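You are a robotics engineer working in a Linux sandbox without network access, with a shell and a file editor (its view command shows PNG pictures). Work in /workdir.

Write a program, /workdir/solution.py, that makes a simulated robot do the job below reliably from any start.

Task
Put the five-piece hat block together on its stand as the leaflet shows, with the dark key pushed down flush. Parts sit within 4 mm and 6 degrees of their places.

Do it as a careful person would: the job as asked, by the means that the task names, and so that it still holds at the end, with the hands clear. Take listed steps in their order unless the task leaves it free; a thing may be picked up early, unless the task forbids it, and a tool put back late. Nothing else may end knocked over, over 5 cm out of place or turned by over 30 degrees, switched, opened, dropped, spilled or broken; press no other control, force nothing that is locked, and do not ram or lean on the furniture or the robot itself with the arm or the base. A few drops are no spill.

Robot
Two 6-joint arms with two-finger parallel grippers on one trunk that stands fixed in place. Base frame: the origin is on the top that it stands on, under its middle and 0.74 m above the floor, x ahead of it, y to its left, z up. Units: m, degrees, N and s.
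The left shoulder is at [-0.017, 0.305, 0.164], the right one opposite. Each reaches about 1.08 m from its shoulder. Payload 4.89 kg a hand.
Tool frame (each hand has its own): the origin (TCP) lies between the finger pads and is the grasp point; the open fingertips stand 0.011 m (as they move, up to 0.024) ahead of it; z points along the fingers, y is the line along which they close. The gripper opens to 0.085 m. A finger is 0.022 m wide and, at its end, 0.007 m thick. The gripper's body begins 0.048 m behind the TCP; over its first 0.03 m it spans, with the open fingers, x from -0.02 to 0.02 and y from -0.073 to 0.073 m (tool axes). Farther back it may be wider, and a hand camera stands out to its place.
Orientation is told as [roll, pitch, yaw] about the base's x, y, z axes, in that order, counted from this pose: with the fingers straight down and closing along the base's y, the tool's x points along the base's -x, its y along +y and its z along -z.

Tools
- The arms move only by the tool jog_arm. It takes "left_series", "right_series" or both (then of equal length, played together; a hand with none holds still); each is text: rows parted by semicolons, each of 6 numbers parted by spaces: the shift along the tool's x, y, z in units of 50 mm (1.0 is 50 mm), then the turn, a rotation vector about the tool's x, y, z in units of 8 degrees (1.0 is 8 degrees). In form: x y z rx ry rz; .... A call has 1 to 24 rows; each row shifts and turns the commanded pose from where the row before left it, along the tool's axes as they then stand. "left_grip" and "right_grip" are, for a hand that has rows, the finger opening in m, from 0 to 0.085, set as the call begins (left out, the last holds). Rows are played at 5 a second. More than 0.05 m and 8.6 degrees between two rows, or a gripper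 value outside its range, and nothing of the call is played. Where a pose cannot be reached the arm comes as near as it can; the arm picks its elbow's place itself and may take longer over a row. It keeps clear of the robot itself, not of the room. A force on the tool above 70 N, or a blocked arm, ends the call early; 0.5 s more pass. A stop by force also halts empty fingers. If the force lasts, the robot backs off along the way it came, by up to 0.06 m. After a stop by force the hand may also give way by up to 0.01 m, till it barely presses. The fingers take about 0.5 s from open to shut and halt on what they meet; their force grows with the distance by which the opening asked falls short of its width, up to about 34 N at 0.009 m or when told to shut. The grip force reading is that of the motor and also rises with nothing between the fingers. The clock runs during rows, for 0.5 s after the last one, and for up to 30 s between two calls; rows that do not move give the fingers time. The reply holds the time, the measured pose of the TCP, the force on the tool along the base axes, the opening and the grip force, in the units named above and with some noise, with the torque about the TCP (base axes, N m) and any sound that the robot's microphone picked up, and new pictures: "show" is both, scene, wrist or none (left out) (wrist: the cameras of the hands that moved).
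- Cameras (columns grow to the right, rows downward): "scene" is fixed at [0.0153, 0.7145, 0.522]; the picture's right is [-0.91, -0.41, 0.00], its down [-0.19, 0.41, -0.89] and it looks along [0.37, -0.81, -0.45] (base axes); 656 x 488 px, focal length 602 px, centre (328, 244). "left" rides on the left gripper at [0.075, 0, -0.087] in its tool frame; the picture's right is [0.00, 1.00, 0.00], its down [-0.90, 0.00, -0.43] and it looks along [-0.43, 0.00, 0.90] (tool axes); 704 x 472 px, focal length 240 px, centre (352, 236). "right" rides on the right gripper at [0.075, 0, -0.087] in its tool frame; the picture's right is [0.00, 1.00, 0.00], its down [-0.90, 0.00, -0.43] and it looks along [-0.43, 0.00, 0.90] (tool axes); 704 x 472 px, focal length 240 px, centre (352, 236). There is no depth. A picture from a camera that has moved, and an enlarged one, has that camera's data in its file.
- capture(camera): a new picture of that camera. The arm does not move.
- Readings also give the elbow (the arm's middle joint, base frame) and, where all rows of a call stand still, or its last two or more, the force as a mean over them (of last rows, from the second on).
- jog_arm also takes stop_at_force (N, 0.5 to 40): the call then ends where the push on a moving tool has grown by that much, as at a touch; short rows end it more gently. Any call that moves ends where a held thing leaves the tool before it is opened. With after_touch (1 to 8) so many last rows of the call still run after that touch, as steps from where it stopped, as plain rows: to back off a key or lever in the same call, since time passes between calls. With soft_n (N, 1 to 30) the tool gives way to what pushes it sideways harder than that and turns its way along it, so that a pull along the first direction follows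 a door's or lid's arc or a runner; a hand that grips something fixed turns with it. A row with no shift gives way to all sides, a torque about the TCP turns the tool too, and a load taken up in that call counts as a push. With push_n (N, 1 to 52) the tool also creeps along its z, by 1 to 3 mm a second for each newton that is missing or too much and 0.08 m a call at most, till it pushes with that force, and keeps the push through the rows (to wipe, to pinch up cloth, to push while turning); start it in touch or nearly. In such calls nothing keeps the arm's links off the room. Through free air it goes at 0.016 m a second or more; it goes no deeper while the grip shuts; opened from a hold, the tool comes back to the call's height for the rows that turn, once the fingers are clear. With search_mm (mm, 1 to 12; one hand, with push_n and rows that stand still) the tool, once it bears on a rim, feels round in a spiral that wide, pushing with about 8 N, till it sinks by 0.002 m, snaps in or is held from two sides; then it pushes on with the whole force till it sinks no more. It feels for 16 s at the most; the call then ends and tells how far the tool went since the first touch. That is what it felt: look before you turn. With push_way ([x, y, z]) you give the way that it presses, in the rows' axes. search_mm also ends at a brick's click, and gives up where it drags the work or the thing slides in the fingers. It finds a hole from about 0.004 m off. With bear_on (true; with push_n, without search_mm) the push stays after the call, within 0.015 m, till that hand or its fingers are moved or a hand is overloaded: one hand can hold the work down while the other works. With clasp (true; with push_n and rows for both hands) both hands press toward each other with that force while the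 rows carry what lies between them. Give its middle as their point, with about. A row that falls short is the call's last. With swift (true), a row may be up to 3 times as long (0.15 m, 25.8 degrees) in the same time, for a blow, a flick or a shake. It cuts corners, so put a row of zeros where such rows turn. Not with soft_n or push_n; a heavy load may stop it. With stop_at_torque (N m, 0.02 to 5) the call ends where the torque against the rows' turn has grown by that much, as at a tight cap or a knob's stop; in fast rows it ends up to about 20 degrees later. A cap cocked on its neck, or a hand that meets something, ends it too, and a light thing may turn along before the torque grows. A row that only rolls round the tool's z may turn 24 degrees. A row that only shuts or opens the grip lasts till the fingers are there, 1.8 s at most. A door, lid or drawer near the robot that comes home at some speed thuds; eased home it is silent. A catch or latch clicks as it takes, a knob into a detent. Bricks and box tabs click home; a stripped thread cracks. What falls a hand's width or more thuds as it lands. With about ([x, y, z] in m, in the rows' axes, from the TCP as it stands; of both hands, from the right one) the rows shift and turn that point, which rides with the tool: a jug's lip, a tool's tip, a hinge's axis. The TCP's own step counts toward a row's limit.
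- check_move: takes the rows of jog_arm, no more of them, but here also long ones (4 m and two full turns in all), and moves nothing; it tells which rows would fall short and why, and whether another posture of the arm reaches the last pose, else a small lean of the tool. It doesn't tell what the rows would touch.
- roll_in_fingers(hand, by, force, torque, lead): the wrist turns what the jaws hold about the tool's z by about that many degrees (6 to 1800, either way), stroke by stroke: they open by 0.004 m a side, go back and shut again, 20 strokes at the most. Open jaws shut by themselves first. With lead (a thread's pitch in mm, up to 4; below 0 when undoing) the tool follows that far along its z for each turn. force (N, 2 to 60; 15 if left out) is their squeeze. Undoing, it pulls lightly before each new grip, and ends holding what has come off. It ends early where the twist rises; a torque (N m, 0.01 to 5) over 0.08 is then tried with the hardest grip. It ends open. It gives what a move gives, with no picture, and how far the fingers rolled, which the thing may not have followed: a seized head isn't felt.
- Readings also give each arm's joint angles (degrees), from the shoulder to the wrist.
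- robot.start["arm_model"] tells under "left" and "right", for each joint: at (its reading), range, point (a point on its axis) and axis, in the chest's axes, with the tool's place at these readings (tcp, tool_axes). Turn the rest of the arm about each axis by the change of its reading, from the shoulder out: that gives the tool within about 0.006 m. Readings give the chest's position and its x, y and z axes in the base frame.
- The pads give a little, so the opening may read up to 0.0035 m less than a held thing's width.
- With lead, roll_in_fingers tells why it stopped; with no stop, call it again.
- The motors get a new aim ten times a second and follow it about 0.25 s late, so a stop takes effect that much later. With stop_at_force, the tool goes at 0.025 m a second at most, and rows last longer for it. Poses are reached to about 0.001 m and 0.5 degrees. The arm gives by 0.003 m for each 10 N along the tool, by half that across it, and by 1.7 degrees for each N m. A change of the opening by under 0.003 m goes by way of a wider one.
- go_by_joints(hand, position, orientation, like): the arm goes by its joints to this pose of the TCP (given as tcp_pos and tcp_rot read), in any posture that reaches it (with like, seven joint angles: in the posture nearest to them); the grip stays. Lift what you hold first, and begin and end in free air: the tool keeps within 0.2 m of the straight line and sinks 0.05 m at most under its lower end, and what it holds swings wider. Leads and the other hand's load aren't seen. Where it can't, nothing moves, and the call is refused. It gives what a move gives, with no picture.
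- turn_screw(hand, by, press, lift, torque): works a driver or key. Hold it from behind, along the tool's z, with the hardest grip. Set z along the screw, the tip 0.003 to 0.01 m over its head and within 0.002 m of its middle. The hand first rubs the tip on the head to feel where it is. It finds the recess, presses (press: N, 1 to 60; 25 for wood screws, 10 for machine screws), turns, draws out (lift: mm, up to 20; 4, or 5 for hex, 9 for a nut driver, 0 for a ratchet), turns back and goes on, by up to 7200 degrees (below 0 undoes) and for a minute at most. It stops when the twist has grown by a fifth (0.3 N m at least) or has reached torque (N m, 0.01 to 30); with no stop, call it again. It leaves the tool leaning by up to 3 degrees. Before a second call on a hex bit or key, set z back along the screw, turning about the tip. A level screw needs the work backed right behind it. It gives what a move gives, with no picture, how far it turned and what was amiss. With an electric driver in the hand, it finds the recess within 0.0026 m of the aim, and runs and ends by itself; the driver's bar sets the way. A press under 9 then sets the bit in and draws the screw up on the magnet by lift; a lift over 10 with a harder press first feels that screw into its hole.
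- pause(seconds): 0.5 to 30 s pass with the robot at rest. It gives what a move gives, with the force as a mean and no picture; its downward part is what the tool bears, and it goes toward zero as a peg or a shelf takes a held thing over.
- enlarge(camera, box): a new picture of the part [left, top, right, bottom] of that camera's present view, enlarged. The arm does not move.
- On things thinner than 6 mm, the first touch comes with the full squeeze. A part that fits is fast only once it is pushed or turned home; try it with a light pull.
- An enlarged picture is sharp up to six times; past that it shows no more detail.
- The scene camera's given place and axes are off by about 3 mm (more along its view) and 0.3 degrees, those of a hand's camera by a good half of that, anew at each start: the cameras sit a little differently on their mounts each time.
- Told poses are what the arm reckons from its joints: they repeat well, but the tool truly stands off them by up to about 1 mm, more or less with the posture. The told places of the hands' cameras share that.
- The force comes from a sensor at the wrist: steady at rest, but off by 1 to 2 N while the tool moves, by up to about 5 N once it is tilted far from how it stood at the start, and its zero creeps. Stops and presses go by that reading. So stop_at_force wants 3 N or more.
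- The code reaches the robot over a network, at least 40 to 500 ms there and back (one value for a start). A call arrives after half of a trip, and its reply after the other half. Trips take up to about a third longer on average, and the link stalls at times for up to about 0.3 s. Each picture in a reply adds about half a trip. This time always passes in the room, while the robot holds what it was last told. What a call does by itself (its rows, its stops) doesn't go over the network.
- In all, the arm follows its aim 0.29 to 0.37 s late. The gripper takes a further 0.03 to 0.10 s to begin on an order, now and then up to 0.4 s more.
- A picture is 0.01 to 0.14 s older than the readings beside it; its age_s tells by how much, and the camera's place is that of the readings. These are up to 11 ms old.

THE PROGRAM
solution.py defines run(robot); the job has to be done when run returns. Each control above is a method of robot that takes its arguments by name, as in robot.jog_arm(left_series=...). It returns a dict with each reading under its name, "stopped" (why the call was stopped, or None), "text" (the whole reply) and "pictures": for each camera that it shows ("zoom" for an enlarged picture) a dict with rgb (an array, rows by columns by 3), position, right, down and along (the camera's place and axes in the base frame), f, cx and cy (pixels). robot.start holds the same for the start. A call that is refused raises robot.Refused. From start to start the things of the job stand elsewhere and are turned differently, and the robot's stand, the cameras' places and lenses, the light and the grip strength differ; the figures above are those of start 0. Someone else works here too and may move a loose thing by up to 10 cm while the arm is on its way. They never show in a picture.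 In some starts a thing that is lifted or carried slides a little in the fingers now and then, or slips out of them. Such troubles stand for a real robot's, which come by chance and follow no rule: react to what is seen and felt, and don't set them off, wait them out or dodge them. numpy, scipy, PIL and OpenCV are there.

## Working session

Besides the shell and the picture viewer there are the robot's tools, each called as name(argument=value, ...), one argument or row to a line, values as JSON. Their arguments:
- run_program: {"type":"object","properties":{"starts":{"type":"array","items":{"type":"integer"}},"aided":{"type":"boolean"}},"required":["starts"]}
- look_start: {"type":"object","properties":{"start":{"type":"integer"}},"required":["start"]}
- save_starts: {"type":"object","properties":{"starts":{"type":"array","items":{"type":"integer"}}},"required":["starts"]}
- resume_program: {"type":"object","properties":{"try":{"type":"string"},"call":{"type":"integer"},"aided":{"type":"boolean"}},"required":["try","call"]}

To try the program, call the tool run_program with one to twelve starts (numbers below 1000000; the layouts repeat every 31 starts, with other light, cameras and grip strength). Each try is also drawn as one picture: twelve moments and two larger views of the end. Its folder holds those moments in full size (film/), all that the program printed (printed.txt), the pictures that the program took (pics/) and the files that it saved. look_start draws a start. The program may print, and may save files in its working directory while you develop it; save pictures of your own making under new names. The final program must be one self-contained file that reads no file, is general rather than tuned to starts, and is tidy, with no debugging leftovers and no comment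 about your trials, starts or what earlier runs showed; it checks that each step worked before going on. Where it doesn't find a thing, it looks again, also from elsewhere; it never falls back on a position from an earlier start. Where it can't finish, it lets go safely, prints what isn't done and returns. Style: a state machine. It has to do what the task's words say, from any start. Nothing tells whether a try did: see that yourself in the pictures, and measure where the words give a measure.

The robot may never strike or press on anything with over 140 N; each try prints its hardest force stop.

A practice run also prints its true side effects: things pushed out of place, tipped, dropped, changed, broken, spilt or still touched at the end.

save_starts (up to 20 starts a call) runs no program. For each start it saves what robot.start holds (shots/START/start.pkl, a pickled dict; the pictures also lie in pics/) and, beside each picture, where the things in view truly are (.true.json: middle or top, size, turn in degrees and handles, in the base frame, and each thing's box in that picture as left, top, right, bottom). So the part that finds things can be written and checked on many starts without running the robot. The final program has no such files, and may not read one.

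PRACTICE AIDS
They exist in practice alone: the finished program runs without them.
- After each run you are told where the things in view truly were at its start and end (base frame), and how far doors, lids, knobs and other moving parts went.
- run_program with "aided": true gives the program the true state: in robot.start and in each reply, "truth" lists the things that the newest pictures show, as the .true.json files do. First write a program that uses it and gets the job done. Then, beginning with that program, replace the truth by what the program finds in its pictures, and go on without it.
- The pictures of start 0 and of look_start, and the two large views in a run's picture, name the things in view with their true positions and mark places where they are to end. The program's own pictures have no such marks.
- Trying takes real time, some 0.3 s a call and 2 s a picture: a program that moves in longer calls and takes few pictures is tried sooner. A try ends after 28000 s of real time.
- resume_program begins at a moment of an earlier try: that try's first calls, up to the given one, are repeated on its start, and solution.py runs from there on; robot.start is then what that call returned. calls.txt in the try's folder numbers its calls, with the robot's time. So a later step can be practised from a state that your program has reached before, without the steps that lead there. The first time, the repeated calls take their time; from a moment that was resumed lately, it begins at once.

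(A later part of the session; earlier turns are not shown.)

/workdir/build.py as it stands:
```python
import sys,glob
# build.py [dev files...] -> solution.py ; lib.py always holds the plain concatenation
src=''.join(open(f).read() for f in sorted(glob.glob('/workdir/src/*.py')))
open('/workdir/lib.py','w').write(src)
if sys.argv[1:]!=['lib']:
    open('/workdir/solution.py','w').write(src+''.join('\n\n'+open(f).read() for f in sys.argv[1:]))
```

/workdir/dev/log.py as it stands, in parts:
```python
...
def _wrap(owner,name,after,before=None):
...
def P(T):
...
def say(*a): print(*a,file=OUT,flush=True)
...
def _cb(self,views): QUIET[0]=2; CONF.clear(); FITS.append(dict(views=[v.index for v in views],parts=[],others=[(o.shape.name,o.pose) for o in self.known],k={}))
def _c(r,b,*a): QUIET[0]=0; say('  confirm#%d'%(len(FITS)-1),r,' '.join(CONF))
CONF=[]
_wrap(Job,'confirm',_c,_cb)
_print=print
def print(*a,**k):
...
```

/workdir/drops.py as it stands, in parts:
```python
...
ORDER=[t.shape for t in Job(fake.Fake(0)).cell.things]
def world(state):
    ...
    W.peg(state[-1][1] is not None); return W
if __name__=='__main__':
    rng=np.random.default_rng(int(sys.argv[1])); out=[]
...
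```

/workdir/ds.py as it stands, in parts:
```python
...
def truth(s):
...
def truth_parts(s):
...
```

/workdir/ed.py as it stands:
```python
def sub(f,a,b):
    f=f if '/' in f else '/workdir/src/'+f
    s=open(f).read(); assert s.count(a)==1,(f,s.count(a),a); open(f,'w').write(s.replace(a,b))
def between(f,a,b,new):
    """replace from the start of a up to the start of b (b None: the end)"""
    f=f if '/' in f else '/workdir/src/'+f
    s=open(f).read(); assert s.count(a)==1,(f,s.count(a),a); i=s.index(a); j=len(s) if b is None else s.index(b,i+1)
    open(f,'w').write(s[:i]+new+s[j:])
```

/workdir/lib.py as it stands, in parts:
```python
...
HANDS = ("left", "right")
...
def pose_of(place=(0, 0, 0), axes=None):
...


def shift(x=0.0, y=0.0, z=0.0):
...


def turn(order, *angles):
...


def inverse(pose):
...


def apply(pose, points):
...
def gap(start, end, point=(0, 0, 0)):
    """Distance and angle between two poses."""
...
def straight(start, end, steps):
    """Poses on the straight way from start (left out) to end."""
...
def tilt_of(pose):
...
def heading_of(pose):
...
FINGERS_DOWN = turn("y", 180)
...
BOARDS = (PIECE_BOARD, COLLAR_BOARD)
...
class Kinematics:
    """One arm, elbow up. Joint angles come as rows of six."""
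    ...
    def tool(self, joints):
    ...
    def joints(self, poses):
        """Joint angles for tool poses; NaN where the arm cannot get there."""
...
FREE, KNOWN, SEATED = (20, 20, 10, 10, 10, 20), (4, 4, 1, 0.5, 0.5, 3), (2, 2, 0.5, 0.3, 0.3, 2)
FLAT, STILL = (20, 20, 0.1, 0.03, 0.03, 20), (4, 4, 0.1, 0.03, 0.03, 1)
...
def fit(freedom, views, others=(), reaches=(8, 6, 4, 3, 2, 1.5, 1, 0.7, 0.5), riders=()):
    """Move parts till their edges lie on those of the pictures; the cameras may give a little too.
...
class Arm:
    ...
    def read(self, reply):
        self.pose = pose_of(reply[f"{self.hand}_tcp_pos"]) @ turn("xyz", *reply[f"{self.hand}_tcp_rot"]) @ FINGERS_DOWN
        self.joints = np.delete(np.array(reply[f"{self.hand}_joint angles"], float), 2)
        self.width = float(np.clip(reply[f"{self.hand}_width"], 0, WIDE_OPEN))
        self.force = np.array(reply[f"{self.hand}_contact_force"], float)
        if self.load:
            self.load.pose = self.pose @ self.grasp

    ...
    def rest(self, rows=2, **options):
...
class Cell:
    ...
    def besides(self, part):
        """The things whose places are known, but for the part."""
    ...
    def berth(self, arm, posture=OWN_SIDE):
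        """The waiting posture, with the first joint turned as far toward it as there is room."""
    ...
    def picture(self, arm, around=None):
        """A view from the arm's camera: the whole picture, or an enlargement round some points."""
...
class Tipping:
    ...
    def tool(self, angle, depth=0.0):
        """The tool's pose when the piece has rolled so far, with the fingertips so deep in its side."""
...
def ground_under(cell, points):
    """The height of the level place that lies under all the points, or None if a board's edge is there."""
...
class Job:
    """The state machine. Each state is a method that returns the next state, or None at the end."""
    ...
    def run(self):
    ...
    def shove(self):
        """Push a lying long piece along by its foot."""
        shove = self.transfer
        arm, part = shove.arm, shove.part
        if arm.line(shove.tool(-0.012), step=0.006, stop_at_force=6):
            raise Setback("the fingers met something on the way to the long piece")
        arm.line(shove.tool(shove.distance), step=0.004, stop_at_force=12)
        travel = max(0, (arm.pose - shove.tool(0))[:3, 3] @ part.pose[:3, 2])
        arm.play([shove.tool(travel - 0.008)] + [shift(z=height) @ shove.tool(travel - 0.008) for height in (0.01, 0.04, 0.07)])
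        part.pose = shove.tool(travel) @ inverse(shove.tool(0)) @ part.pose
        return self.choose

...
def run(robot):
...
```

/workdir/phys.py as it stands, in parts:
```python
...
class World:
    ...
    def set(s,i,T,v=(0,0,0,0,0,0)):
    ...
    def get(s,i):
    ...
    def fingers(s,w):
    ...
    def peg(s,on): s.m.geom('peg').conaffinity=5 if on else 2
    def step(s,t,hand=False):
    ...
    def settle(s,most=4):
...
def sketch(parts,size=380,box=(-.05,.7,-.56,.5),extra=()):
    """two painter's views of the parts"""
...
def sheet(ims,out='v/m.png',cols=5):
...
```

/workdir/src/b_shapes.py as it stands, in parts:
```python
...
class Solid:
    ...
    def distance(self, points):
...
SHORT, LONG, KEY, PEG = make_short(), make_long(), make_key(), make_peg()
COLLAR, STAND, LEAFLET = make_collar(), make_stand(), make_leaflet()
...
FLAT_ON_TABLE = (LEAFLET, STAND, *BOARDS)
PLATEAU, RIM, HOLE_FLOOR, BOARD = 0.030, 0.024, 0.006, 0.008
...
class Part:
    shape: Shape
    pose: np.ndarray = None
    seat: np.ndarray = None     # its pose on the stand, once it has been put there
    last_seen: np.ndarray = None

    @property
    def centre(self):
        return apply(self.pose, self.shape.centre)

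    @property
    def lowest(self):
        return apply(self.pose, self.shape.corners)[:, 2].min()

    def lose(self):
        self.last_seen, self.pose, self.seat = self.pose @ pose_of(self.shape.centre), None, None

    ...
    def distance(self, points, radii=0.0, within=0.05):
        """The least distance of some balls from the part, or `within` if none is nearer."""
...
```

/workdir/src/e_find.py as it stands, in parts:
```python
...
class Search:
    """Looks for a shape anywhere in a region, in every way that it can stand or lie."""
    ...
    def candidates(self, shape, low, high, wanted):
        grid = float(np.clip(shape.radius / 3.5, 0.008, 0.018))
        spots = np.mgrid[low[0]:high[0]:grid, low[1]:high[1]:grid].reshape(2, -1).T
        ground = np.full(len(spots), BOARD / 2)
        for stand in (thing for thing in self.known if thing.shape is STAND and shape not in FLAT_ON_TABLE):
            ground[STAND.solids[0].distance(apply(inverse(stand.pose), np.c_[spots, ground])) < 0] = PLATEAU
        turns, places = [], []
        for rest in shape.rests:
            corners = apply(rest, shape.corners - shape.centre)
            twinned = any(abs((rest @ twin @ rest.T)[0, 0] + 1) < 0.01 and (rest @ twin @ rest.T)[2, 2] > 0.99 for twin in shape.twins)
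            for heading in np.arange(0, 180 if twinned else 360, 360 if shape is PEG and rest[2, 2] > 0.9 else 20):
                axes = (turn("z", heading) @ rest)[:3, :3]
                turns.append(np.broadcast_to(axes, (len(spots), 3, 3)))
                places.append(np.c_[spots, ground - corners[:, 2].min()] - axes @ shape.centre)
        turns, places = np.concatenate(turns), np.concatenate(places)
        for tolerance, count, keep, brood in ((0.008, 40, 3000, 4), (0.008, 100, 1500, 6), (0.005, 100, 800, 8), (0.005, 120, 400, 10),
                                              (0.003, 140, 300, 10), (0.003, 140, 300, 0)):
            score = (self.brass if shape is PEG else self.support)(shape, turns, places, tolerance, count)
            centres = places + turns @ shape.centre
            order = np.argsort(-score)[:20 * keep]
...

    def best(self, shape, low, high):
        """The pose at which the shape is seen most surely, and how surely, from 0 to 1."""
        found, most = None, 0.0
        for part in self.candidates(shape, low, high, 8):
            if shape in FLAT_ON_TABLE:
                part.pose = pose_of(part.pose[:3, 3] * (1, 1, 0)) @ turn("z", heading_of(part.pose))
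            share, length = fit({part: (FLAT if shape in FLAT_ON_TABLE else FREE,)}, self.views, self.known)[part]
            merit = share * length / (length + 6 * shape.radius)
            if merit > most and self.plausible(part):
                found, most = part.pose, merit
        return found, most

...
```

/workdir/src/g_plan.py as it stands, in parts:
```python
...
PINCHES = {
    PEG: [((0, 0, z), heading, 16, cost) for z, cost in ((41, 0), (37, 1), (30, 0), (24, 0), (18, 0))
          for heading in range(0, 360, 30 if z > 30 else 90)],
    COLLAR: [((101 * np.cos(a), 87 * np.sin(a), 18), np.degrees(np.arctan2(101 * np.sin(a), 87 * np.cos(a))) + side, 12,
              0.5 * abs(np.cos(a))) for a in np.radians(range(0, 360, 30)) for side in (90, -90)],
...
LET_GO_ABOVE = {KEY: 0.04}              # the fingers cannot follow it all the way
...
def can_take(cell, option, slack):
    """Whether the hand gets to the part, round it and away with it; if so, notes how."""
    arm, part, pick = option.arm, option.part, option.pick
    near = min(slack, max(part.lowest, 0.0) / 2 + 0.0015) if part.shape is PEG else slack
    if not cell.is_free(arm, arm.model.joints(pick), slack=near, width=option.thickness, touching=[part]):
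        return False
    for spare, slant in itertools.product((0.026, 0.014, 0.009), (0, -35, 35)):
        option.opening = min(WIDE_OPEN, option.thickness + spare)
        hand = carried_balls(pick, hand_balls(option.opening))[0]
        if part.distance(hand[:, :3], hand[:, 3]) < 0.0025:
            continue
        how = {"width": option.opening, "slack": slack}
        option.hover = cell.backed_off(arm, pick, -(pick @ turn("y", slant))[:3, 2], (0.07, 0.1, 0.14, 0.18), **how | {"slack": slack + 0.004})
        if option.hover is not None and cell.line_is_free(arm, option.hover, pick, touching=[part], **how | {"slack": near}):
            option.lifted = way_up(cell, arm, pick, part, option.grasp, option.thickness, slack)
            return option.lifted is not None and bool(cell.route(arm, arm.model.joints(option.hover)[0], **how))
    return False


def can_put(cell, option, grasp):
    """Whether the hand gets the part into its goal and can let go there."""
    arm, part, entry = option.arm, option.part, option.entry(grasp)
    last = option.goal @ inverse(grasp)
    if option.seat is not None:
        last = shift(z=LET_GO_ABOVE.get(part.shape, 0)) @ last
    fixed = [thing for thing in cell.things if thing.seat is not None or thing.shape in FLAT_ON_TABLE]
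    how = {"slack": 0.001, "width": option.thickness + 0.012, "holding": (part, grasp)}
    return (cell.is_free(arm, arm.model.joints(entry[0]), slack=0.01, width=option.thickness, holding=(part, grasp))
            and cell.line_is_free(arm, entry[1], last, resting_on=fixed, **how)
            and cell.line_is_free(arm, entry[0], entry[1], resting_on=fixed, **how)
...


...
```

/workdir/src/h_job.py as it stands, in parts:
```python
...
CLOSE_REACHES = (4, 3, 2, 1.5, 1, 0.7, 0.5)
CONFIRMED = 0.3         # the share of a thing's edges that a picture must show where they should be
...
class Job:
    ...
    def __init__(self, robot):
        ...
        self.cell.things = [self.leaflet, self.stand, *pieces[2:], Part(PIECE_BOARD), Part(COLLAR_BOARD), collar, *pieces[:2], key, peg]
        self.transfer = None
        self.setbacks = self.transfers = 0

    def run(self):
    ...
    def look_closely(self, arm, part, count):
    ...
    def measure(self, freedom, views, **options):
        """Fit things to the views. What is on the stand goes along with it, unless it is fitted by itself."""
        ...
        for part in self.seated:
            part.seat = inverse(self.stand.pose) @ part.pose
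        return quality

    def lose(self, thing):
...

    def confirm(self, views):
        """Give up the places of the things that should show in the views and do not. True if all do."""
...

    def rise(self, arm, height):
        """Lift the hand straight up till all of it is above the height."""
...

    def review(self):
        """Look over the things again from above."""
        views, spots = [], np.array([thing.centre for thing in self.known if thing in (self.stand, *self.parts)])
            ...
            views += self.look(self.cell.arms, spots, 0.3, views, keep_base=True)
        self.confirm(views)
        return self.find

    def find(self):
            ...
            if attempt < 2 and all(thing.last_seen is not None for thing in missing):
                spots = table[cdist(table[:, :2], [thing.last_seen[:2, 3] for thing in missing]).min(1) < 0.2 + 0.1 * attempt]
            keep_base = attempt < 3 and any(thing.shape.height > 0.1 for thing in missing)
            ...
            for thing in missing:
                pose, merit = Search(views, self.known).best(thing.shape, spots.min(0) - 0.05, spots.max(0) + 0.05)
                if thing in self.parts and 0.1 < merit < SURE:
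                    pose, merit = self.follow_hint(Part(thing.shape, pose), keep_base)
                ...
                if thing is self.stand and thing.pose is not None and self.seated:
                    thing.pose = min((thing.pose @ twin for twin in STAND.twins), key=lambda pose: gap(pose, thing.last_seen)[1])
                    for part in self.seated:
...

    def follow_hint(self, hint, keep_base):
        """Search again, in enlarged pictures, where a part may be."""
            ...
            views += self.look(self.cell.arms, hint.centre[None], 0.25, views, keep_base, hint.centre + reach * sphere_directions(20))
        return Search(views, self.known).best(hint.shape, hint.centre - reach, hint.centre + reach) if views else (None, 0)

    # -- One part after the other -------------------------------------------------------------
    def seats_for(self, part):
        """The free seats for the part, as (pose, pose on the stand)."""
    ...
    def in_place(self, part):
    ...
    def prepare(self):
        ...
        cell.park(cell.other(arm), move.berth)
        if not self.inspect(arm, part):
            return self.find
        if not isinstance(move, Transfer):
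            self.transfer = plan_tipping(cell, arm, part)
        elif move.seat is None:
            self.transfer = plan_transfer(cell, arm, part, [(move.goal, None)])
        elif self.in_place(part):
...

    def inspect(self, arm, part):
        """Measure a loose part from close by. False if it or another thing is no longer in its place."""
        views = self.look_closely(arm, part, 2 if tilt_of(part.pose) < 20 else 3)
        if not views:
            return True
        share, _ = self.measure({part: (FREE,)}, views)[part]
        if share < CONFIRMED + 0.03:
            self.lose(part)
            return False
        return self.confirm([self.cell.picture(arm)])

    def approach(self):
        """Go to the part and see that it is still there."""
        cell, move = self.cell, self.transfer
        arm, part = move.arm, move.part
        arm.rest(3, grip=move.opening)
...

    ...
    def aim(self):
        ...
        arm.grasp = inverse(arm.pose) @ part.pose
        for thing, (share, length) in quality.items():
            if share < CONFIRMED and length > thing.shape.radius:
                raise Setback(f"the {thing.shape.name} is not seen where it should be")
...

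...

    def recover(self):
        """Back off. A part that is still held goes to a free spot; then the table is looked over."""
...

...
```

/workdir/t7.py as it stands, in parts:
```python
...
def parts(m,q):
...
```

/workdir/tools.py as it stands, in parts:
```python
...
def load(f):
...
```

```bash
cd /workdir && cp -r src src_021 && cat > e1.py <<'EOF'
from ed import *
# 1. search
sub('e_find.py','''        ground = np.full(len(spots), BOARD / 2)
        for stand in (thing for thing in self.known if thing.shape is STAND and shape not in FLAT_ON_TABLE):
            ground[STAND.solids[0].distance(apply(inverse(stand.pose), np.c_[spots, ground])) < 0] = PLATEAU
        turns, places = [], []
''','''        ground = np.full(len(spots), BOARD / 2)
        for thing in self.known:
            covered = thing.shape.solids[0].distance(apply(inverse(thing.pose), np.c_[spots, ground])) < 0
            if thing.shape is STAND and shape not in FLAT_ON_TABLE:
                ground[covered] = PLATEAU
            elif thing.shape is LEAFLET and not covered.all():
                spots, ground = spots[~covered], ground[~covered]
        turns, places = [], []
''')
sub('e_find.py','''    def best(self, shape, low, high):
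        """The pose at which the shape is seen most surely, and how surely, from 0 to 1."""
        found, most = None, 0.0
        for part in self.candidates(shape, low, high, 8):
''','''    def best(self, shape, low, high, guesses=()):
        """The pose at which the shape is seen most surely, and how surely, from 0 to 1."""
        found, most = None, 0.0
        for part in [*self.candidates(shape, low, high, 8), *(Part(shape, pose) for pose in guesses)]:
''')
sub('b_shapes.py','''    last_seen: np.ndarray = None

''','''    last_seen: "Part" = None    # as it was when it went missing

''')
sub('b_shapes.py','''self.last_seen, self.pose, self.seat = self.pose @ pose_of(self.shape.centre), None, None''','''self.last_seen, self.pose, self.seat = Part(self.shape, self.pose), None, None''')
sub('h_job.py','''[thing.last_seen[:2, 3] for thing in missing]''','''[thing.last_seen.centre[:2] for thing in missing]''')
sub('h_job.py','''gap(pose, thing.last_seen)[1])''','''gap(pose, thing.last_seen.pose)[1])''')
sub('h_job.py','''                pose, merit = Search(views, self.known).best(thing.shape, spots.min(0) - 0.05, spots.max(0) + 0.05)
''','''                region = spots.min(0) - 0.05, spots.max(0) + 0.05
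                pose, merit = Search(views, self.known).best(thing.shape, *region, self.guesses(thing))
''')
sub('h_job.py','''    def follow_hint(self, hint, keep_base):''','''    def guesses(self, thing):
        """Poses worth a close look for a thing that went missing: where it just was, and its seats."""
        if thing.last_seen is None:
            return []
        seats = self.seats_for(thing)[:2] if thing in self.parts and self.stand.pose is not None else []
        return [thing.last_seen.pose, *(goal for goal, _ in seats)]

    def follow_hint(self, hint, keep_base):''')
sub('h_job.py','''        return Search(views, self.known).best(hint.shape, hint.centre - reach, hint.centre + reach) if views else (None, 0)
''','''        if not views:
            return None, 0
        return Search(views, self.known).best(hint.shape, hint.centre - reach, hint.centre + reach, [hint.pose])
''')
# 4. deeper grips
sub('g_plan.py','''for z, cost in ((41, 0), (37, 1), (30, 0), (24, 0), (18, 0))''','''for z, cost in ((35, 0), (41, 1), (30, 0), (24, 0), (18, 0))''')
sub('g_plan.py','''87 * np.sin(a), 18), np.degrees''','''87 * np.sin(a), 15), np.degrees''')
sub('g_plan.py','''if part.shape is PEG else slack
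''','''if part.shape in (PEG, COLLAR) else slack
''')
sub('g_plan.py','''shift(z=LET_GO_ABOVE.get(part.shape, 0)) @ last''','''shift(z=LET_GO_ABOVE.get(part.shape, 0.003)) @ last''')
EOF
python3 e1.py && python3 build.py lib && cat ds.py | head -60
```

```text
"""survey datasets and truth"""
import pickle,json,glob,re,os,numpy as np,cv2
import lib
from lib import *
NAMES={'hat block stand':'stand','oval block collar':'collar','brass block peg':'peg','long block piece':'long piece','short block piece':'short piece','dark block key':'key','hat block leaflet':'leaflet','collar board':'collar board','block piece board':'piece board'}
EXTRA={1:[('key',None)],10:[('peg',None)],13:[('key',None)]}
def truth(s):
    th={}
    for c in ['scene','left','right']:
        for t in json.load(open(f'/workdir/shots/{s%31}/pics/000_{c}.true.json'))['things']:
            th[(t['name'],tuple(t['centre']))]=t
    return [dict(t,name=NAMES.get(t['name'],t['name'])) for t in th.values()]
SHAPES={x.name:x for x in (PEG,COLLAR,SHORT,LONG,KEY,STAND,LEAFLET,PIECE_BOARD,COLLAR_BOARD)}
_C={}
def data(run):
    if run not in _C:
        L=pickle.load(open(f'/workdir/runs/{run}/views.pkl','rb')); _C.clear(); _C[run]=L if isinstance(L,tuple) else (L,[])
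    return _C[run]
def views(run,which=None):
    L=data(run)[0]; out=[]
    for k in (range(len(L)) if which is None else which):
        p=dict(L[k][0])
        if p['rgb'].ndim<3: p['rgb']=cv2.imdecode(p['rgb'],1)
        out.append(View(p,L[k][1]))
    return out
def getfit(run,k,after=True):
    f=data(run)[1][k]
    return views(run,f['views']),{Part(SHAPES[n],b if after else a):fr for n,a,b,fr in f['parts']},[Part(SHAPES[n],T) for n,T in f['others']],f['k']
def truth_parts(s):
    out=[]
    for t in truth(s):
        sh=SHAPES[t['name']]; h=t['yaw']+(-90 if sh is LONG else 90); R=turn('z',h)
        if t['tilt']>45: R=R@(turn('x',90) if sh is not PEG else turn('y',t['tilt']))
        p=Part(sh,R); p.pose=pose_of(np.array(t['centre'])-p.centre)@R
        if sh is LEAFLET: p.pose=shift(*t['centre'][:2])@R
        if sh is COLLAR_BOARD: p.pose[2,3]=0
        out.append(p)
    return out
def draw(views,parts,out='v/m.png',cols=3,scale=0.8,crop=None):
    ims=[]
    for v in views:
        im=cv2.resize(v.rgb[:,:,::-1],None,fx=2,fy=2,interpolation=cv2.INTER_CUBIC)
        for p in parts:
            if p.pose is None: continue
            k=p.shape.edges_seen_from(apply(inverse(p.pose),v.eye)); X=apply(p.pose,p.shape.points[k]); ok=v.shows(X)
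            for q in parts:
                if q is not p and q.pose is not None: ok&=~q.hides(X,v.eye)
            for u in v.project(X[ok])*2+0.5: cv2.circle(im,(int(u[0]*8),int(u[1]*8)),8,(255,255,0),-1,cv2.LINE_AA,3)
        if crop is not None:
            u=v.project(np.array([crop[:3]]))[0]*2; h=int(2*v.focal*crop[3]/np.linalg.norm(v.eye-crop[:3]))
            im=cv2.getRectSubPix(im,(int(h*3),int(h*2)),tuple(np.clip(u,0,1400).astype(float)))
        ims.append(cv2.resize(im,(int(680*scale),int(480*scale)),interpolation=cv2.INTER_AREA))
    while len(ims)%cols: ims.append(ims[0]*0)
    cv2.imwrite(out,np.vstack([np.hstack(ims[i:i+cols]) for i in range(0,len(ims),cols)]))
```

```bash
cd /workdir && cat > e2.py <<'EOF'
from ed import *
between('h_job.py','    def confirm(self, views):','    def rise(self','''    def unseen(self, views):
        """The things that should show in the views and do not."""
        missing = []
        for thing in self.known:
            trial = Part(thing.shape, thing.pose)
            share, length = fit({trial: (KNOWN,)}, views, self.cell.besides(thing), CLOSE_REACHES)[trial]
            if length > 4 * thing.shape.radius and share < CONFIRMED and not (thing.shape is PEG and thing.seat is not None):
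                missing.append(thing)
        return missing

    def looks_changed(self, arm):
        """Whether a glance from where the arm is calls for a review of the table."""
        return not self.reviewed and bool(self.unseen([self.cell.picture(arm)]))

''')
sub('h_job.py','''        """Look over the things again from above."""''','''        """Look over the things again from above, and give up the places of those that have gone."""''')
sub('h_job.py','''        self.confirm(views)
        return self.find
''','''        for thing in self.unseen(views):
            if thing.pose is not None:
                self.lose(thing)
        self.reviewed = True
        return self.find
''')
sub('h_job.py','''        self.transfer = None
        self.setbacks''','''        self.transfer = None
        self.reviewed = False       # whether the table was looked over since a hand last touched anything
        self.setbacks''')
sub('h_job.py','''        if not self.inspect(arm, part):
            return self.find
''','''        if not self.inspect(arm, part):
            self.lose(part)
            return self.find
        if self.looks_changed(arm):
            return self.review
''')
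sub('h_job.py','''            part.seat = inverse(self.stand.pose) @ part.pose
            return self.choose
''','''            part.seat = inverse(self.stand.pose) @ part.pose
            return self.check
''')
between('h_job.py','    def inspect(self, arm, part):','    def approach(self','''    def inspect(self, arm, part):
        """Measure a loose part from close by. False if it is no longer in its place."""
        views = self.look_closely(arm, part, 2 if tilt_of(part.pose) < 20 else 3)
        if not views:
            return True
        by_stand = self.stand.distance(apply(part.pose, part.shape.skin)) < 0.01
        share, _ = self.measure({part: (FREE,)} | ({self.stand: (STILL,)} if by_stand else {}), views)[part]
        upright = min((part.pose @ twin for twin in part.shape.twins), key=tilt_of)
        ground = ground_under(self.cell, apply(upright, part.shape.corners))
        if ground is not None and tilt_of(upright) < 3 and abs(upright[2, 3] - ground) < 0.0045:
            part.pose = shift(*upright[:2, 3], ground) @ turn("z", heading_of(upright))
            self.measure({part: (FLAT,)}, views)
        return share > CONFIRMED + 0.03

''')
sub('h_job.py','''            self.lose(part)
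            return self.find
        return {Transfer''','''            self.lose(part)
            return self.find
        self.reviewed = False
        return {Transfer''')
between('h_job.py','''        for thing, (share, length) in quality.items():
            if share < CONFIRMED and length > 3''','    def recover(self','''        gone = [thing for thing, (share, length) in quality.items() if share < CONFIRMED and length > 3 * thing.shape.radius]
        for part in self.seated if self.stand not in gone else ():
            if part in gone:
                self.lose(part)
            elif not self.in_place(part):
                print(f"The {part.shape.name} is not quite in its place.")
                part.seat = None
        if self.stand in gone:
            self.lose(self.stand)
        return self.review if gone or self.looks_changed(arm) else self.choose

''')
sub('/workdir/dev/log.py','''_wrap(Job,'confirm',_c,_cb)''','''_wrap(Job,'unseen',_c,_cb)''')
sub('/workdir/dev/log.py','''say('  confirm#%d'%(len(FITS)-1),r,''','''say('  confirm#%d'%(len(FITS)-1),[t.shape.name for t in r],''')
EOF
python3 e2.py && python3 build.py lib && python3 - <<'EOF'
from ds import *
import collections
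z=collections.defaultdict(list)
for s in range(31):
    for t in truth(s): z[t['name']].append((round(t['centre'][2]*1000),round(t['tilt'])))
for k,v in z.items(): print(k,collections.Counter(v))
EOF
```

```text
stand Counter({(15, 0): 31})
collar Counter({(20, 0): 31})
peg Counter({(24, 0): 15, (32, 0): 11, (8, 90): 3, (17, 64): 1})
long piece Counter({(63, 0): 46, (61, 4): 4, (61, 5): 2, (62, 4): 2, (29, 90): 1, (59, 7): 1, (60, 5): 1, (58, 7): 1, (62, 5): 1, (60, 4): 1, (55, 0): 1, (59, 5): 1})
short piece Counter({(63, 0): 34, (55, 0): 21, (22, 90): 4, (59, 9): 1, (60, 11): 1, (61, 13): 1})
key Counter({(63, 0): 20, (55, 0): 4, (32, 90): 2, (40, 90): 1, (58, 10): 1, (27, 90): 1})
leaflet Counter({(133, 0): 31})
collar board Counter({(10, 0): 27})
piece board Counter({(4, 0): 27})
```

```bash
cd /workdir && python3 - <<'EOF'
from ds import *
for s in range(31):
    T=truth_parts(s); p=[t for t in T if t.shape is PEG]; 
    if not p: continue
    p=p[0]; print(s,(p.centre*1000).round(),[(b.shape.name,(apply(inverse(b.pose),p.centre)*1000).round()[:2].tolist()) for b in T if b.shape in BOARDS])
EOF
for r in runs/021_*; do grep -h -A1 "fit#" $r/log.txt | grep -E "^ +(peg|collar) " | head -8 | awk '{print $1,$2,$3,$4,$5}' | tr '\n' ';' ; echo; done | cut -c1-330
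```

```text
0 [315.  99.  24.] [('collar board', [15.0, -136.0])]
1 [468. 203.  24.] [('collar board', [118.0, -132.0])]
2 [362. 219.  32.] [('piece board', [12.0, 454.0]), ('collar board', [19.0, -117.0])]
3 [425. 175.  24.] [('piece board', [75.0, 410.0]), ('collar board', [75.0, -160.0])]
4 [178. 170.  32.] [('piece board', [-122.0, 455.0])]
5 [474. 149.  24.] [('piece board', [124.0, 434.0]), ('collar board', [124.0, -136.0])]
6 [281. 376.  32.] [('piece board', [-19.0, 561.0]), ('collar board', [0.0, 0.0])]
7 [342. 197.  24.] [('piece board', [-8.0, 432.0]), ('collar board', [-8.0, -138.0])]
8 [406. 141.  24.] [('piece board', [64.0, 449.0]), ('collar board', [55.0, -156.0])]
9 [303. 189.   8.] [('piece board', [-47.0, 424.0]), ('collar board', [-34.0, -149.0])]
11 [275. 202.  24.] [('piece board', [-32.0, 428.0]), ('collar board', [-75.0, -133.0])]
12 [317. 201.  24.] [('piece board', [-42.0, 434.0]), ('collar board', [-33.0, -134.0])]
13 [276. 278.  32.] [('collar board', [-0.0, 0.0]), ('piece board', [-24.0, 563.0])]
14 [350. 249.  24.] [('collar board', [62.0, -142.0]), ('piece board', [50.0, 434.0])]
15 [290. 216.  32.] [('piece board', [-58.0, 466.0]), ('collar board', [-60.0, -119.0])]
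16 [418. 169.  24.] [('collar board', [132.0, -181.0]), ('piece board', [118.0, 404.0])]
17 [270. 204.  24.] [('collar board', [-70.0, -138.0]), ('piece board', [-75.0, 439.0])]
18 [322. 232.  32.] [('piece board', [-28.0, 567.0]), ('collar board', [0.0, 0.0])]
19 [337. 336.  32.] [('collar board', [0.0, 0.0]), ('piece board', [13.0, 571.0])]
20 [349. 196.  17.] [('piece board', [-2.0, 434.0])]
21 [224. 252.  24.] [('piece board', [-101.0, 403.0])]
22 [230. 193.   8.] [('collar board', [-68.0, -146.0])]
23 [334. 322.  32.] [('piece board', [-16.0, 557.0]), ('collar board', [0.0, 0.0])]
24 [292. 143.   8.] [('piece board', [-45.0, 409.0])]
25 [300. 285.  32.] [('collar board', [0.0, 0.0])]
26 [436. 195.  24.] [('collar board', [86.0, -140.0]), ('piece board', [75.0, 420.0])]
27 [350. 335.  32.] [('piece board', [0.0, 570.0]), ('collar board', [0.0, 0.0])]
28 [333. 336.  32.] [('collar board', [0.0, 0.0]), ('piece board', [-32.0, 579.0])]
29 [327. 104.  24.] [('piece board', [-4.0, 416.0]), ('collar board', [-23.0, -131.0])]
30 [237. 202.  24.] [('collar board', [-63.0, -133.0]), ('piece board', [-63.0, 437.0])]
peg q0.72/0.23 (468.6 202.9 1.0|-0.1;peg q0.61/0.11 (467.8 202.4 1.0|0.0;peg q0.78/0.41 (392.0 98.9 9.9|94.7;peg q0.73/0.14 (391.9 99.5 10.2|180.0;peg q0.58/0.10 (258.9 79.9 65.5|0.4;peg q0.56/0.10 (261.4 78.5 38.1|0.7;collar q0.60/2.78 (287.5 332.7 11.4|0.3;collar q0.64/1.22 (286.3 330.7 11.3|0.7;
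peg q0.69/0.21 (476.7 149.7 0.8|-0.2;peg q0.65/0.11 (476.9 149.9 0.9|-0.0;peg q0.59/0.08 (346.8 -1.2 63.8|0.7;peg q0.54/0.08 (348.4 -2.2 38.1|0.1;collar q0.58/2.86 (309.2 328.1 10.6|-0.2;collar q0.65/1.26 (309.3 329.0 10.4|-0.2;collar q0.61/0.86 (344.9 -0.2 64.6|0.3;collar q0.60/0.87 (348.7 -2.3 40.2|0.0;
peg q0.73/0.16 (281.2 375.3 8.1|-0.4;peg q0.56/0.08 (281.3 375.6 7.9|0.0;peg q0.54/0.08 (295.6 108.7 63.3|0.8;peg q0.48/0.08 (296.8 110.3 38.8|0.4;collar q0.56/2.96 (280.9 375.8 8.9|0.4;collar q0.63/1.29 (281.7 375.1 8.8|0.6;collar q0.58/2.92 (286.0 370.3 8.9|0.1;collar q0.61/1.29 (286.6 370.1 8.8|0.5;
peg q0.68/0.17 (321.4 340.4 7.7|0.3;peg q0.57/0.08 (321.8 340.2 7.6|0.0;peg q0.57/0.08 (342.7 71.4 62.3|-0.7;peg q0.59/0.08 (340.3 72.7 38.1|-0.3;collar q0.60/2.77 (321.0 340.3 7.9|0.1;collar q0.64/1.15 (321.4 339.9 7.8|0.3;collar q0.60/0.77 (341.3 71.9 73.9|0.3;collar q0.58/0.69 (340.8 72.6 40.9|-0.2;
peg q0.76/0.23 (276.5 200.6 1.3|0.1;peg q0.66/0.11 (277.9 200.4 1.2|-0.0;peg q0.52/0.08 (348.3 59.0 62.3|1.1;peg q0.55/0.08 (347.0 58.1 38.1|0.1;collar q0.62/2.97 (352.2 335.0 9.8|0.1;collar q0.64/1.21 (353.1 333.7 9.6|0.4;collar q0.63/2.97 (354.2 333.2 10.2|0.2;collar q0.63/1.21 (355.9 331.8 10.0|0.4;
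peg q0.70/0.18 (274.0 278.4 9.5|-0.0;peg q0.62/0.09 (273.8 279.0 9.6|0.0;peg q0.61/0.08 (279.0 5.1 63.5|-1.7;peg q0.58/0.08 (276.6 7.3 37.7|-0.1;collar q0.63/2.83 (274.2 279.1 11.7|0.4;collar q0.67/1.18 (275.8 278.6 11.7|0.5;collar q0.60/0.85 (276.2 5.7 69.5|0.5;collar q0.57/0.85 (279.3 5.9 40.3|0.1;
peg q0.70/0.22 (418.4 170.0 -0.3|-0.0;peg q0.66/0.11 (417.7 168.6 -0.3|-0.0;peg q0.57/0.08 (245.8 61.9 64.6|-0.5;peg q0.57/0.08 (242.6 62.1 38.4|0.1;collar q0.59/2.87 (293.1 397.5 8.2|-0.0;collar q0.63/1.21 (294.4 398.3 8.2|-0.1;collar q0.63/0.80 (243.8 62.7 73.3|1.2;collar q0.61/0.80 (243.1 62.3 40.3|-0.4;
peg q0.70/0.24 (269.4 204.4 -0.7|-0.1;peg q0.64/0.11 (269.2 203.4 -0.7|-0.0;peg q0.58/0.07 (338.2 62.9 65.2|0.0;peg q0.53/0.08 (336.0 63.4 38.3|-0.0;collar q0.56/2.94 (318.8 372.9 9.1|-0.6;collar q0.60/1.22 (320.6 372.8 9.1|-0.3;collar q0.65/0.82 (335.2 65.1 72.8|0.8;collar q0.65/0.82 (336.6 64.8 40.2|0.0;
peg q0.68/0.18 (319.3 230.0 9.1|0.2;peg q0.58/0.09 (320.8 230.0 9.0|0.0;peg q0.52/0.08 (324.3 -35.1 63.3|0.6;peg q0.54/0.08 (323.2 -34.0 37.0|0.8;collar q0.61/2.85 (320.9 230.4 8.6|0.6;collar q0.62/1.13 (321.2 230.9 8.6|0.9;collar q0.65/0.80 (323.6 -35.0 73.1|-0.1;collar q0.66/0.80 (322.5 -33.1 40.0|0.3;
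peg q0.75/0.21 (221.8 253.8 0.8|0.0;peg q0.67/0.11 (221.8 253.0 0.8|-0.0;peg q0.55/0.08 (276.8 108.0 61.0|-0.1;peg q0.56/0.08 (274.1 110.4 37.1|-0.3;collar q0.56/2.97 (299.7 385.5 9.7|-0.0;collar q0.61/1.22 (298.2 386.0 9.7|0.4;collar q0.71/0.76 (274.5 113.3 70.8|-0.2;collar q0.69/0.76 (275.2 110.9 40.2|0.2;
peg q0.56/0.39 (290.5 117.8 8.8|-117.5;peg q0.68/0.14 (287.5 118.6 8.3|179.5;peg q0.48/0.10 (347.1 10.8 66.1|0.3;peg q0.50/0.10 (347.1 11.7 37.5|-0.1;collar q0.58/2.88 (319.9 347.8 9.0|-0.3;collar q0.62/1.22 (318.6 346.8 8.4|0.2;collar q0.68/0.78 (346.5 11.3 73.8|0.8;collar q0.68/0.76 (346.3 10.2 39.8|0.0;
peg q0.68/0.17 (333.3 335.2 7.5|0.0;peg q0.59/0.08 (332.9 334.8 7.4|-0.0;peg q0.43/0.08 (293.3 52.3 65.8|-0.3;peg q0.50/0.08 (289.1 52.9 37.7|-0.2;collar q0.61/3.00 (333.1 334.7 8.8|-0.1;collar q0.63/1.18 (332.7 334.9 8.6|0.4;collar q0.64/0.79 (289.4 51.4 74.2|-0.1;collar q0.64/0.79 (289.7 52.8 39.6|0.1;
```

```bash
cd /workdir && cat > t9.py <<'EOF'
"""runs the state machine from sampled drop scenes, with my physics model for pushes; seeing is stubbed"""
from drops import *
class PF(fake.Fake):
    W=None; live=False
    def jog_arm(s,**k):
        if not s.live: return super().jog_arm(**k)
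        h=[h for h in HANDS if h+'_series' in k][0]; W=s.W; s.r['stopped']=None
        if h+'_grip' in k: s.r[h+'_width']=k[h+'_grip']
        W.fingers(s.r[h+'_width']); cmd=W.aim; f0=W.force.copy(); saf=k.get('stop_at_force'); creep=0
        for r in (np.array(r.split(),float) for r in k[h+'_series'].split(';')):
            nxt=cmd@pose_of(r[:3]*.05,Rotation.from_rotvec(r[3:]*8,degrees=True).as_matrix()); d=gap(cmd,nxt)[0]
            n=int(max(.2,d/.025 if saf else 0)/.02)
            for p in straight(cmd,nxt,n):
                if 'push_n' in k: creep+=.02*.002*(k['push_n']+W.force@p[:3,2])
                W.aim=p@shift(z=creep); W.step(.02,True); s.peak=max(s.peak,np.linalg.norm(W.force))
                if saf and np.linalg.norm(W.force-f0)>saf or np.linalg.norm(W.force)>70: s.r['stopped']='force'; break
            if s.r['stopped']: break
            cmd=nxt
        W.step(.3,True); T=W.get(W.n); s.T[h]=T; s.r[h+'_contact_force']=W.force.copy()
        if not k.get('bear_on'): W.aim=T
        s.r[h+'_tcp_pos']=T[:3,3]; s.r[h+'_tcp_rot']=Rotation.from_matrix((T@inverse(FINGERS_DOWN))[:3,:3]).as_euler('xyz',degrees=True)
        s.r[h+'_joint angles']=np.insert(np.nan_to_num(Kinematics(h).joints(T)[0]),2,0)
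        return dict(s.r)
class Done(Exception): pass
def attempt(n,i,new,verbose=False):
    robot=PF(n); job=Job(robot); cell=job.cell; robot.job=job; out=[]; ims=[]; robot.peak=0
    for th,(p,s) in zip(cell.things,new): th.pose,th.seat=p,s
    W=robot.W=world(new); target=cell.things[i]; cell.ceiling=0
    absent=[t for t in cell.things if t.pose is None]
    for arm in cell.arms:
        T=arm.model.tool(cell.berth(arm))[0]; robot.T[arm.hand]=T; arm.pose=T; arm.joints=arm.model.joints(T)[0]; arm.rest(1)
    def sync():
        for j,t in enumerate(cell.things):
            if t not in absent and not (t.shape is PEG and t.seat is not None): t.pose=W.get(j)
        if job.parts[0].seat is not None: job.parts[0].pose=job.stand.pose@job.parts[0].seat
    def find(): sync(); return job.choose
    job.find=job.review=find; job.inspect=lambda *a:True; job.looks_changed=lambda *a:False
    def live(name):
        f=getattr(job,name)
        def g():
            arm=job.transfer.arm; W.set(W.n,arm.pose); W.aim=arm.pose; W.force=np.zeros(3); W.fingers(arm.width); robot.live=True; part=job.transfer.part
            try: return f()
            finally:
                robot.live=False; W.set(W.n,shift(z=2)); W.aim=shift(z=2); W.settle(); sync(); out.append('%s>%.0f'%(name[:3],tilt_of(part.pose))); ims.append(sketch(cell.things)) if verbose else 0
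        setattr(job,name,g)
    for name in ('tip_up','shove'): live(name)
    take=job.take
    def t():
        tr=job.transfer; out.append('%s:%s%s'%(tr.part.shape.name[:3],tr.arm.hand[0],'' if tr.seat is not None else '*' if tilt_of(tr.goal)<5 else '~'))
        if tr.part is target and tr.seat is not None: raise Done
        return take()
    release=job.release
    def r():
        nxt=release(); tr=job.transfer; j=cell.things.index(tr.part)
        if tr.part.shape is PEG and tr.seat is not None: W.peg(True); W.set(j,shift(3,3,-.73))
        else: W.set(j,tr.part.pose)
        W.settle(); sync(); ims.append(sketch(cell.things)) if verbose else 0
        return nxt
    job.take,job.release=t,r; lib.print=lambda *a:out.append('['+' '.join(map(str,a))[:50]+']')
    if verbose: ims.append(sketch(cell.things))
    t0=time.time(); tilt=tilt_of(target.pose); low=target.lowest; ok=False
    touch=[o.shape.name[:5] for o in cell.besides(target) if o.distance(apply(target.pose,target.shape.points))<.002]
    if low<-.1: return None,'%s off the table'%target.shape.name,ims
    try:
        job.run(); ok=target.seat is not None
    except Done: ok=True
    moved=[(t.shape.name,round(gap(t.pose,p)[0]*1000)) for t,(p,s) in zip(cell.things,new) if p is not None and t.shape in FLAT_ON_TABLE and gap(t.pose,p)[0]>.01]
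    return ok,'%s t%.0f y%+.1f z%.0f %s | %s %s F%.0f %.0fs'%(target.shape.name[:5],tilt,new[i][0][2,1],low*1000,','.join(touch),' '.join(out),moved or '',robot.peak,time.time()-t0),ims
if __name__=='__main__':
    S=pickle.load(open(sys.argv[1],'rb')); ks=eval(sys.argv[2]); allims=[]
    for k in ks:
        if k>=len(S): break
        ok,txt,ims=attempt(*S[k][:3],verbose=len(sys.argv)>3); print(k,'L%d'%S[k][0],{True:'ok',False:'FAIL',None:'--'}[ok],txt,flush=True); allims+=ims
    if allims: sheet(allims,cols=4)
EOF
(timeout 560 python3 t9.py v/drops1.pkl "range(0,292,2)" > v/a0.txt 2>&1 &) ; timeout 560 python3 t9.py v/drops1.pkl "range(1,292,2)" > v/a1.txt 2>&1; cat v/a0.txt v/a1.txt | sort -n | cut -c1-170 | tail -150
```

```text
0 L4 ok peg t90 y+1.0 z0  | peg:l  F0 1s
1 L4 ok peg t90 y+0.1 z30 stand | peg:l  F0 1s
2 L4 ok peg t90 y-1.0 z-0 stand | peg:l* peg:l  F0 10s
3 L4 ok peg t90 y+0.9 z0 colla | peg:l  F0 1s
4 L4 ok colla t0 y-0.0 z8 colla | col:l  F0 0s
5 L4 ok colla t0 y+0.0 z8 colla | col:l  F0 0s
6 L4 ok colla t0 y-0.0 z8 colla | col:l  F0 0s
7 L4 ok colla t0 y+0.0 z8 colla | col:l  F0 0s
8 L4 ok short t96 y-1.0 z30 stand,colla | sho:l* sho:l  F0 5s
9 L4 ok short t0 y+0.0 z-0  | sho:l  F0 1s
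10 L4 ok short t90 y-1.0 z-0  | sho:l~ sho:l* sho:l  F0 12s
11 L4 ok short t0 y+0.0 z-0  | sho:l  F0 1s
12 L4 ok key t0 y-0.0 z8 piece | sho:l lon:r lon:r key:r  F0 7s
13 L4 FAIL key t0 y+0.0 z8 piece | key:r* [Setback: the right arm has no free way] [There is no way to take the short piece.] [Not done, still to be put in place: short p
14 L4 ok key t0 y-0.0 z8 piece | key:r* [Setback: the right arm has no free way] key:r* sho:l lon:r lon:r key:r  F0 95s
15 L4 ok key t0 y-0.0 z8 piece | sho:l lon:r lon:r key:r  F0 15s
16 L4 FAIL short t64 y-0.8 z30 stand,short | [There is no way to take the short piece.] [Not done, still to be put in place: short piece, l]  F0 1s
17 L4 ok short t79 y-1.0 z30 stand,colla | sho:r  F0 0s
18 L4 ok short t57 y-0.8 z-0 colla | sho:r  F0 1s
19 L4 ok short t0 y+0.0 z30 stand,colla | sho:r  F0 0s
20 L4 ok long  t8 y-0.1 z-0 piece | lon:r  F0 0s
21 L4 ok long  t94 y-1.0 z8 piece | key:r* sho>94 tip>0 lon:r  F58 9s
22 L4 ok long  t0 y-0.0 z48 colla | lon:r  F0 0s
23 L4 ok long  t0 y-0.0 z48 colla | lon:r  F0 0s
24 L4 ok long  t0 y-0.0 z8 piece | lon:r  F0 0s
25 L4 ok long  t7 y-0.1 z-0 piece | lon:r  F0 0s
26 L4 FAIL long  t93 y-0.9 z7 leafl,stand,piece | [There is no way to take the long piece.] [Not done, still to be put in place: long piece, ke]  F0 0s
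27 L4 FAIL long  t66 y+0.9 z8 piece,colla | [There is no way to take the long piece.] [Not done, still to be put in place: long piece, ke]  F0 0s
28 L4 ok long  t0 y-0.0 z8 piece | lon:r  F0 0s
29 L4 FAIL long  t94 y-1.0 z8 colla | [There is no way to take the long piece.] [Not done, still to be put in place: long piece, ke]  F0 4s
30 L4 ok long  t0 y-0.0 z48 colla | lon:l  F0 0s
31 L4 FAIL long  t84 y-0.9 z-0 leafl,piece | [There is no way to take the long piece.] [Not done, still to be put in place: long piece, ke]  F0 0s
32 L4 FAIL key t151 y-0.5 z0 long ,colla | [There is no way to take the key.] [Not done, still to be put in place: key.]  F0 7s
33 L4 ok key t90 y+1.0 z8 piece | key:r  F0 0s
34 L4 ok key t0 y+0.0 z8 piece | key:r  F0 0s
35 L4 ok key t90 y+1.0 z8 piece | key:r  F0 0s
36 L8 ok peg t74 y-0.3 z0 colla | peg:l  F0 1s
37 L8 ok peg t90 y+0.9 z0  | peg:l  F0 2s
38 L8 ok peg t90 y-1.0 z-0  | peg:l  F0 1s
39 L8 ok peg t90 y+1.0 z30 stand | peg:r  F0 2s
40 L8 ok colla t0 y-0.0 z8 colla | col:l  F0 0s
41 L8 ok colla t5 y-0.1 z8 stand,colla | col:l  F0 0s
42 L8 ok colla t9 y-0.1 z11 stand | col:l  F0 0s
43 L8 ok colla t7 y-0.1 z8 stand,colla | col:l  F0 0s
44 L8 ok short t0 y+0.0 z30 stand,colla | sho:r lon:r lon:r key:r [The long piece is not quite in its place.] [The long piece is not quite in its place.] [There is no way
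45 L8 ok short t0 y+0.0 z8 piece | sho:r sho:r  F0 2s
46 L8 ok short t0 y+0.0 z-0  | sho:r sho:r  F0 1s
47 L8 ok short t95 y-0.1 z8 piece,key | sho:r sho:l~ sho:r* sho:r  F0 7s
48 L8 ok short t95 y+1.0 z30 stand,colla,short | sho:r~ sho:r* sho:r  F0 5s
49 L8 FAIL short t90 y-1.0 z-0 piece | [There is no way to take the short piece.] [Not done, still to be put in place: short piece, l]  F0 3s
50 L8 FAIL short t89 y-0.8 z-0 leafl | [There is no way to take the short piece.] [Not done, still to be put in place: short piece, l]  F0 1s
51 L8 ok short t0 y+0.0 z30 stand | sho:r  F0 0s
53 L8 ok long  t90 y+1.0 z8 piece | tip>0 lon:r  F65 4s
```

```bash
cd /workdir && cat > t10.py <<'EOF'
from drops import *
S=pickle.load(open(sys.argv[1],'rb')); ims=[]
for k in eval(sys.argv[2]):
    n,i,new,old=S[k]; P=[Part(sh,p) for sh,(p,s) in zip(ORDER,new)]; c=P[i].centre
    im=sketch(P,size=300,box=(c[0]-.25,c[0]+.25,c[1]-.25,c[1]+.25)); cv2.putText(im,'%d (%.2f %.2f)'%(k,*c[:2]),(4,14),0,.45,(0,0,0)); ims.append(im)
sheet(ims,cols=6)
EOF
python3 t10.py v/drops1.pkl "[13,16,26,27,29,31,32,44,49,50,52,54]"; grep -E "^(13|44) " v/a?.txt
```

```text
v/a0.txt:44 L8 ok short t0 y+0.0 z30 stand,colla | sho:r lon:r lon:r key:r [The long piece is not quite in its place.] [The long piece is not quite in its place.] [There is no way to take the long piece.] [Not done, still to be put in place: long piece, lo]  F0 31s
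v/a1.txt:13 L4 FAIL key t0 y+0.0 z8 piece | key:r* [Setback: the right arm has no free way] [There is no way to take the short piece.] [Not done, still to be put in place: short piece, l]  F0 78s
```

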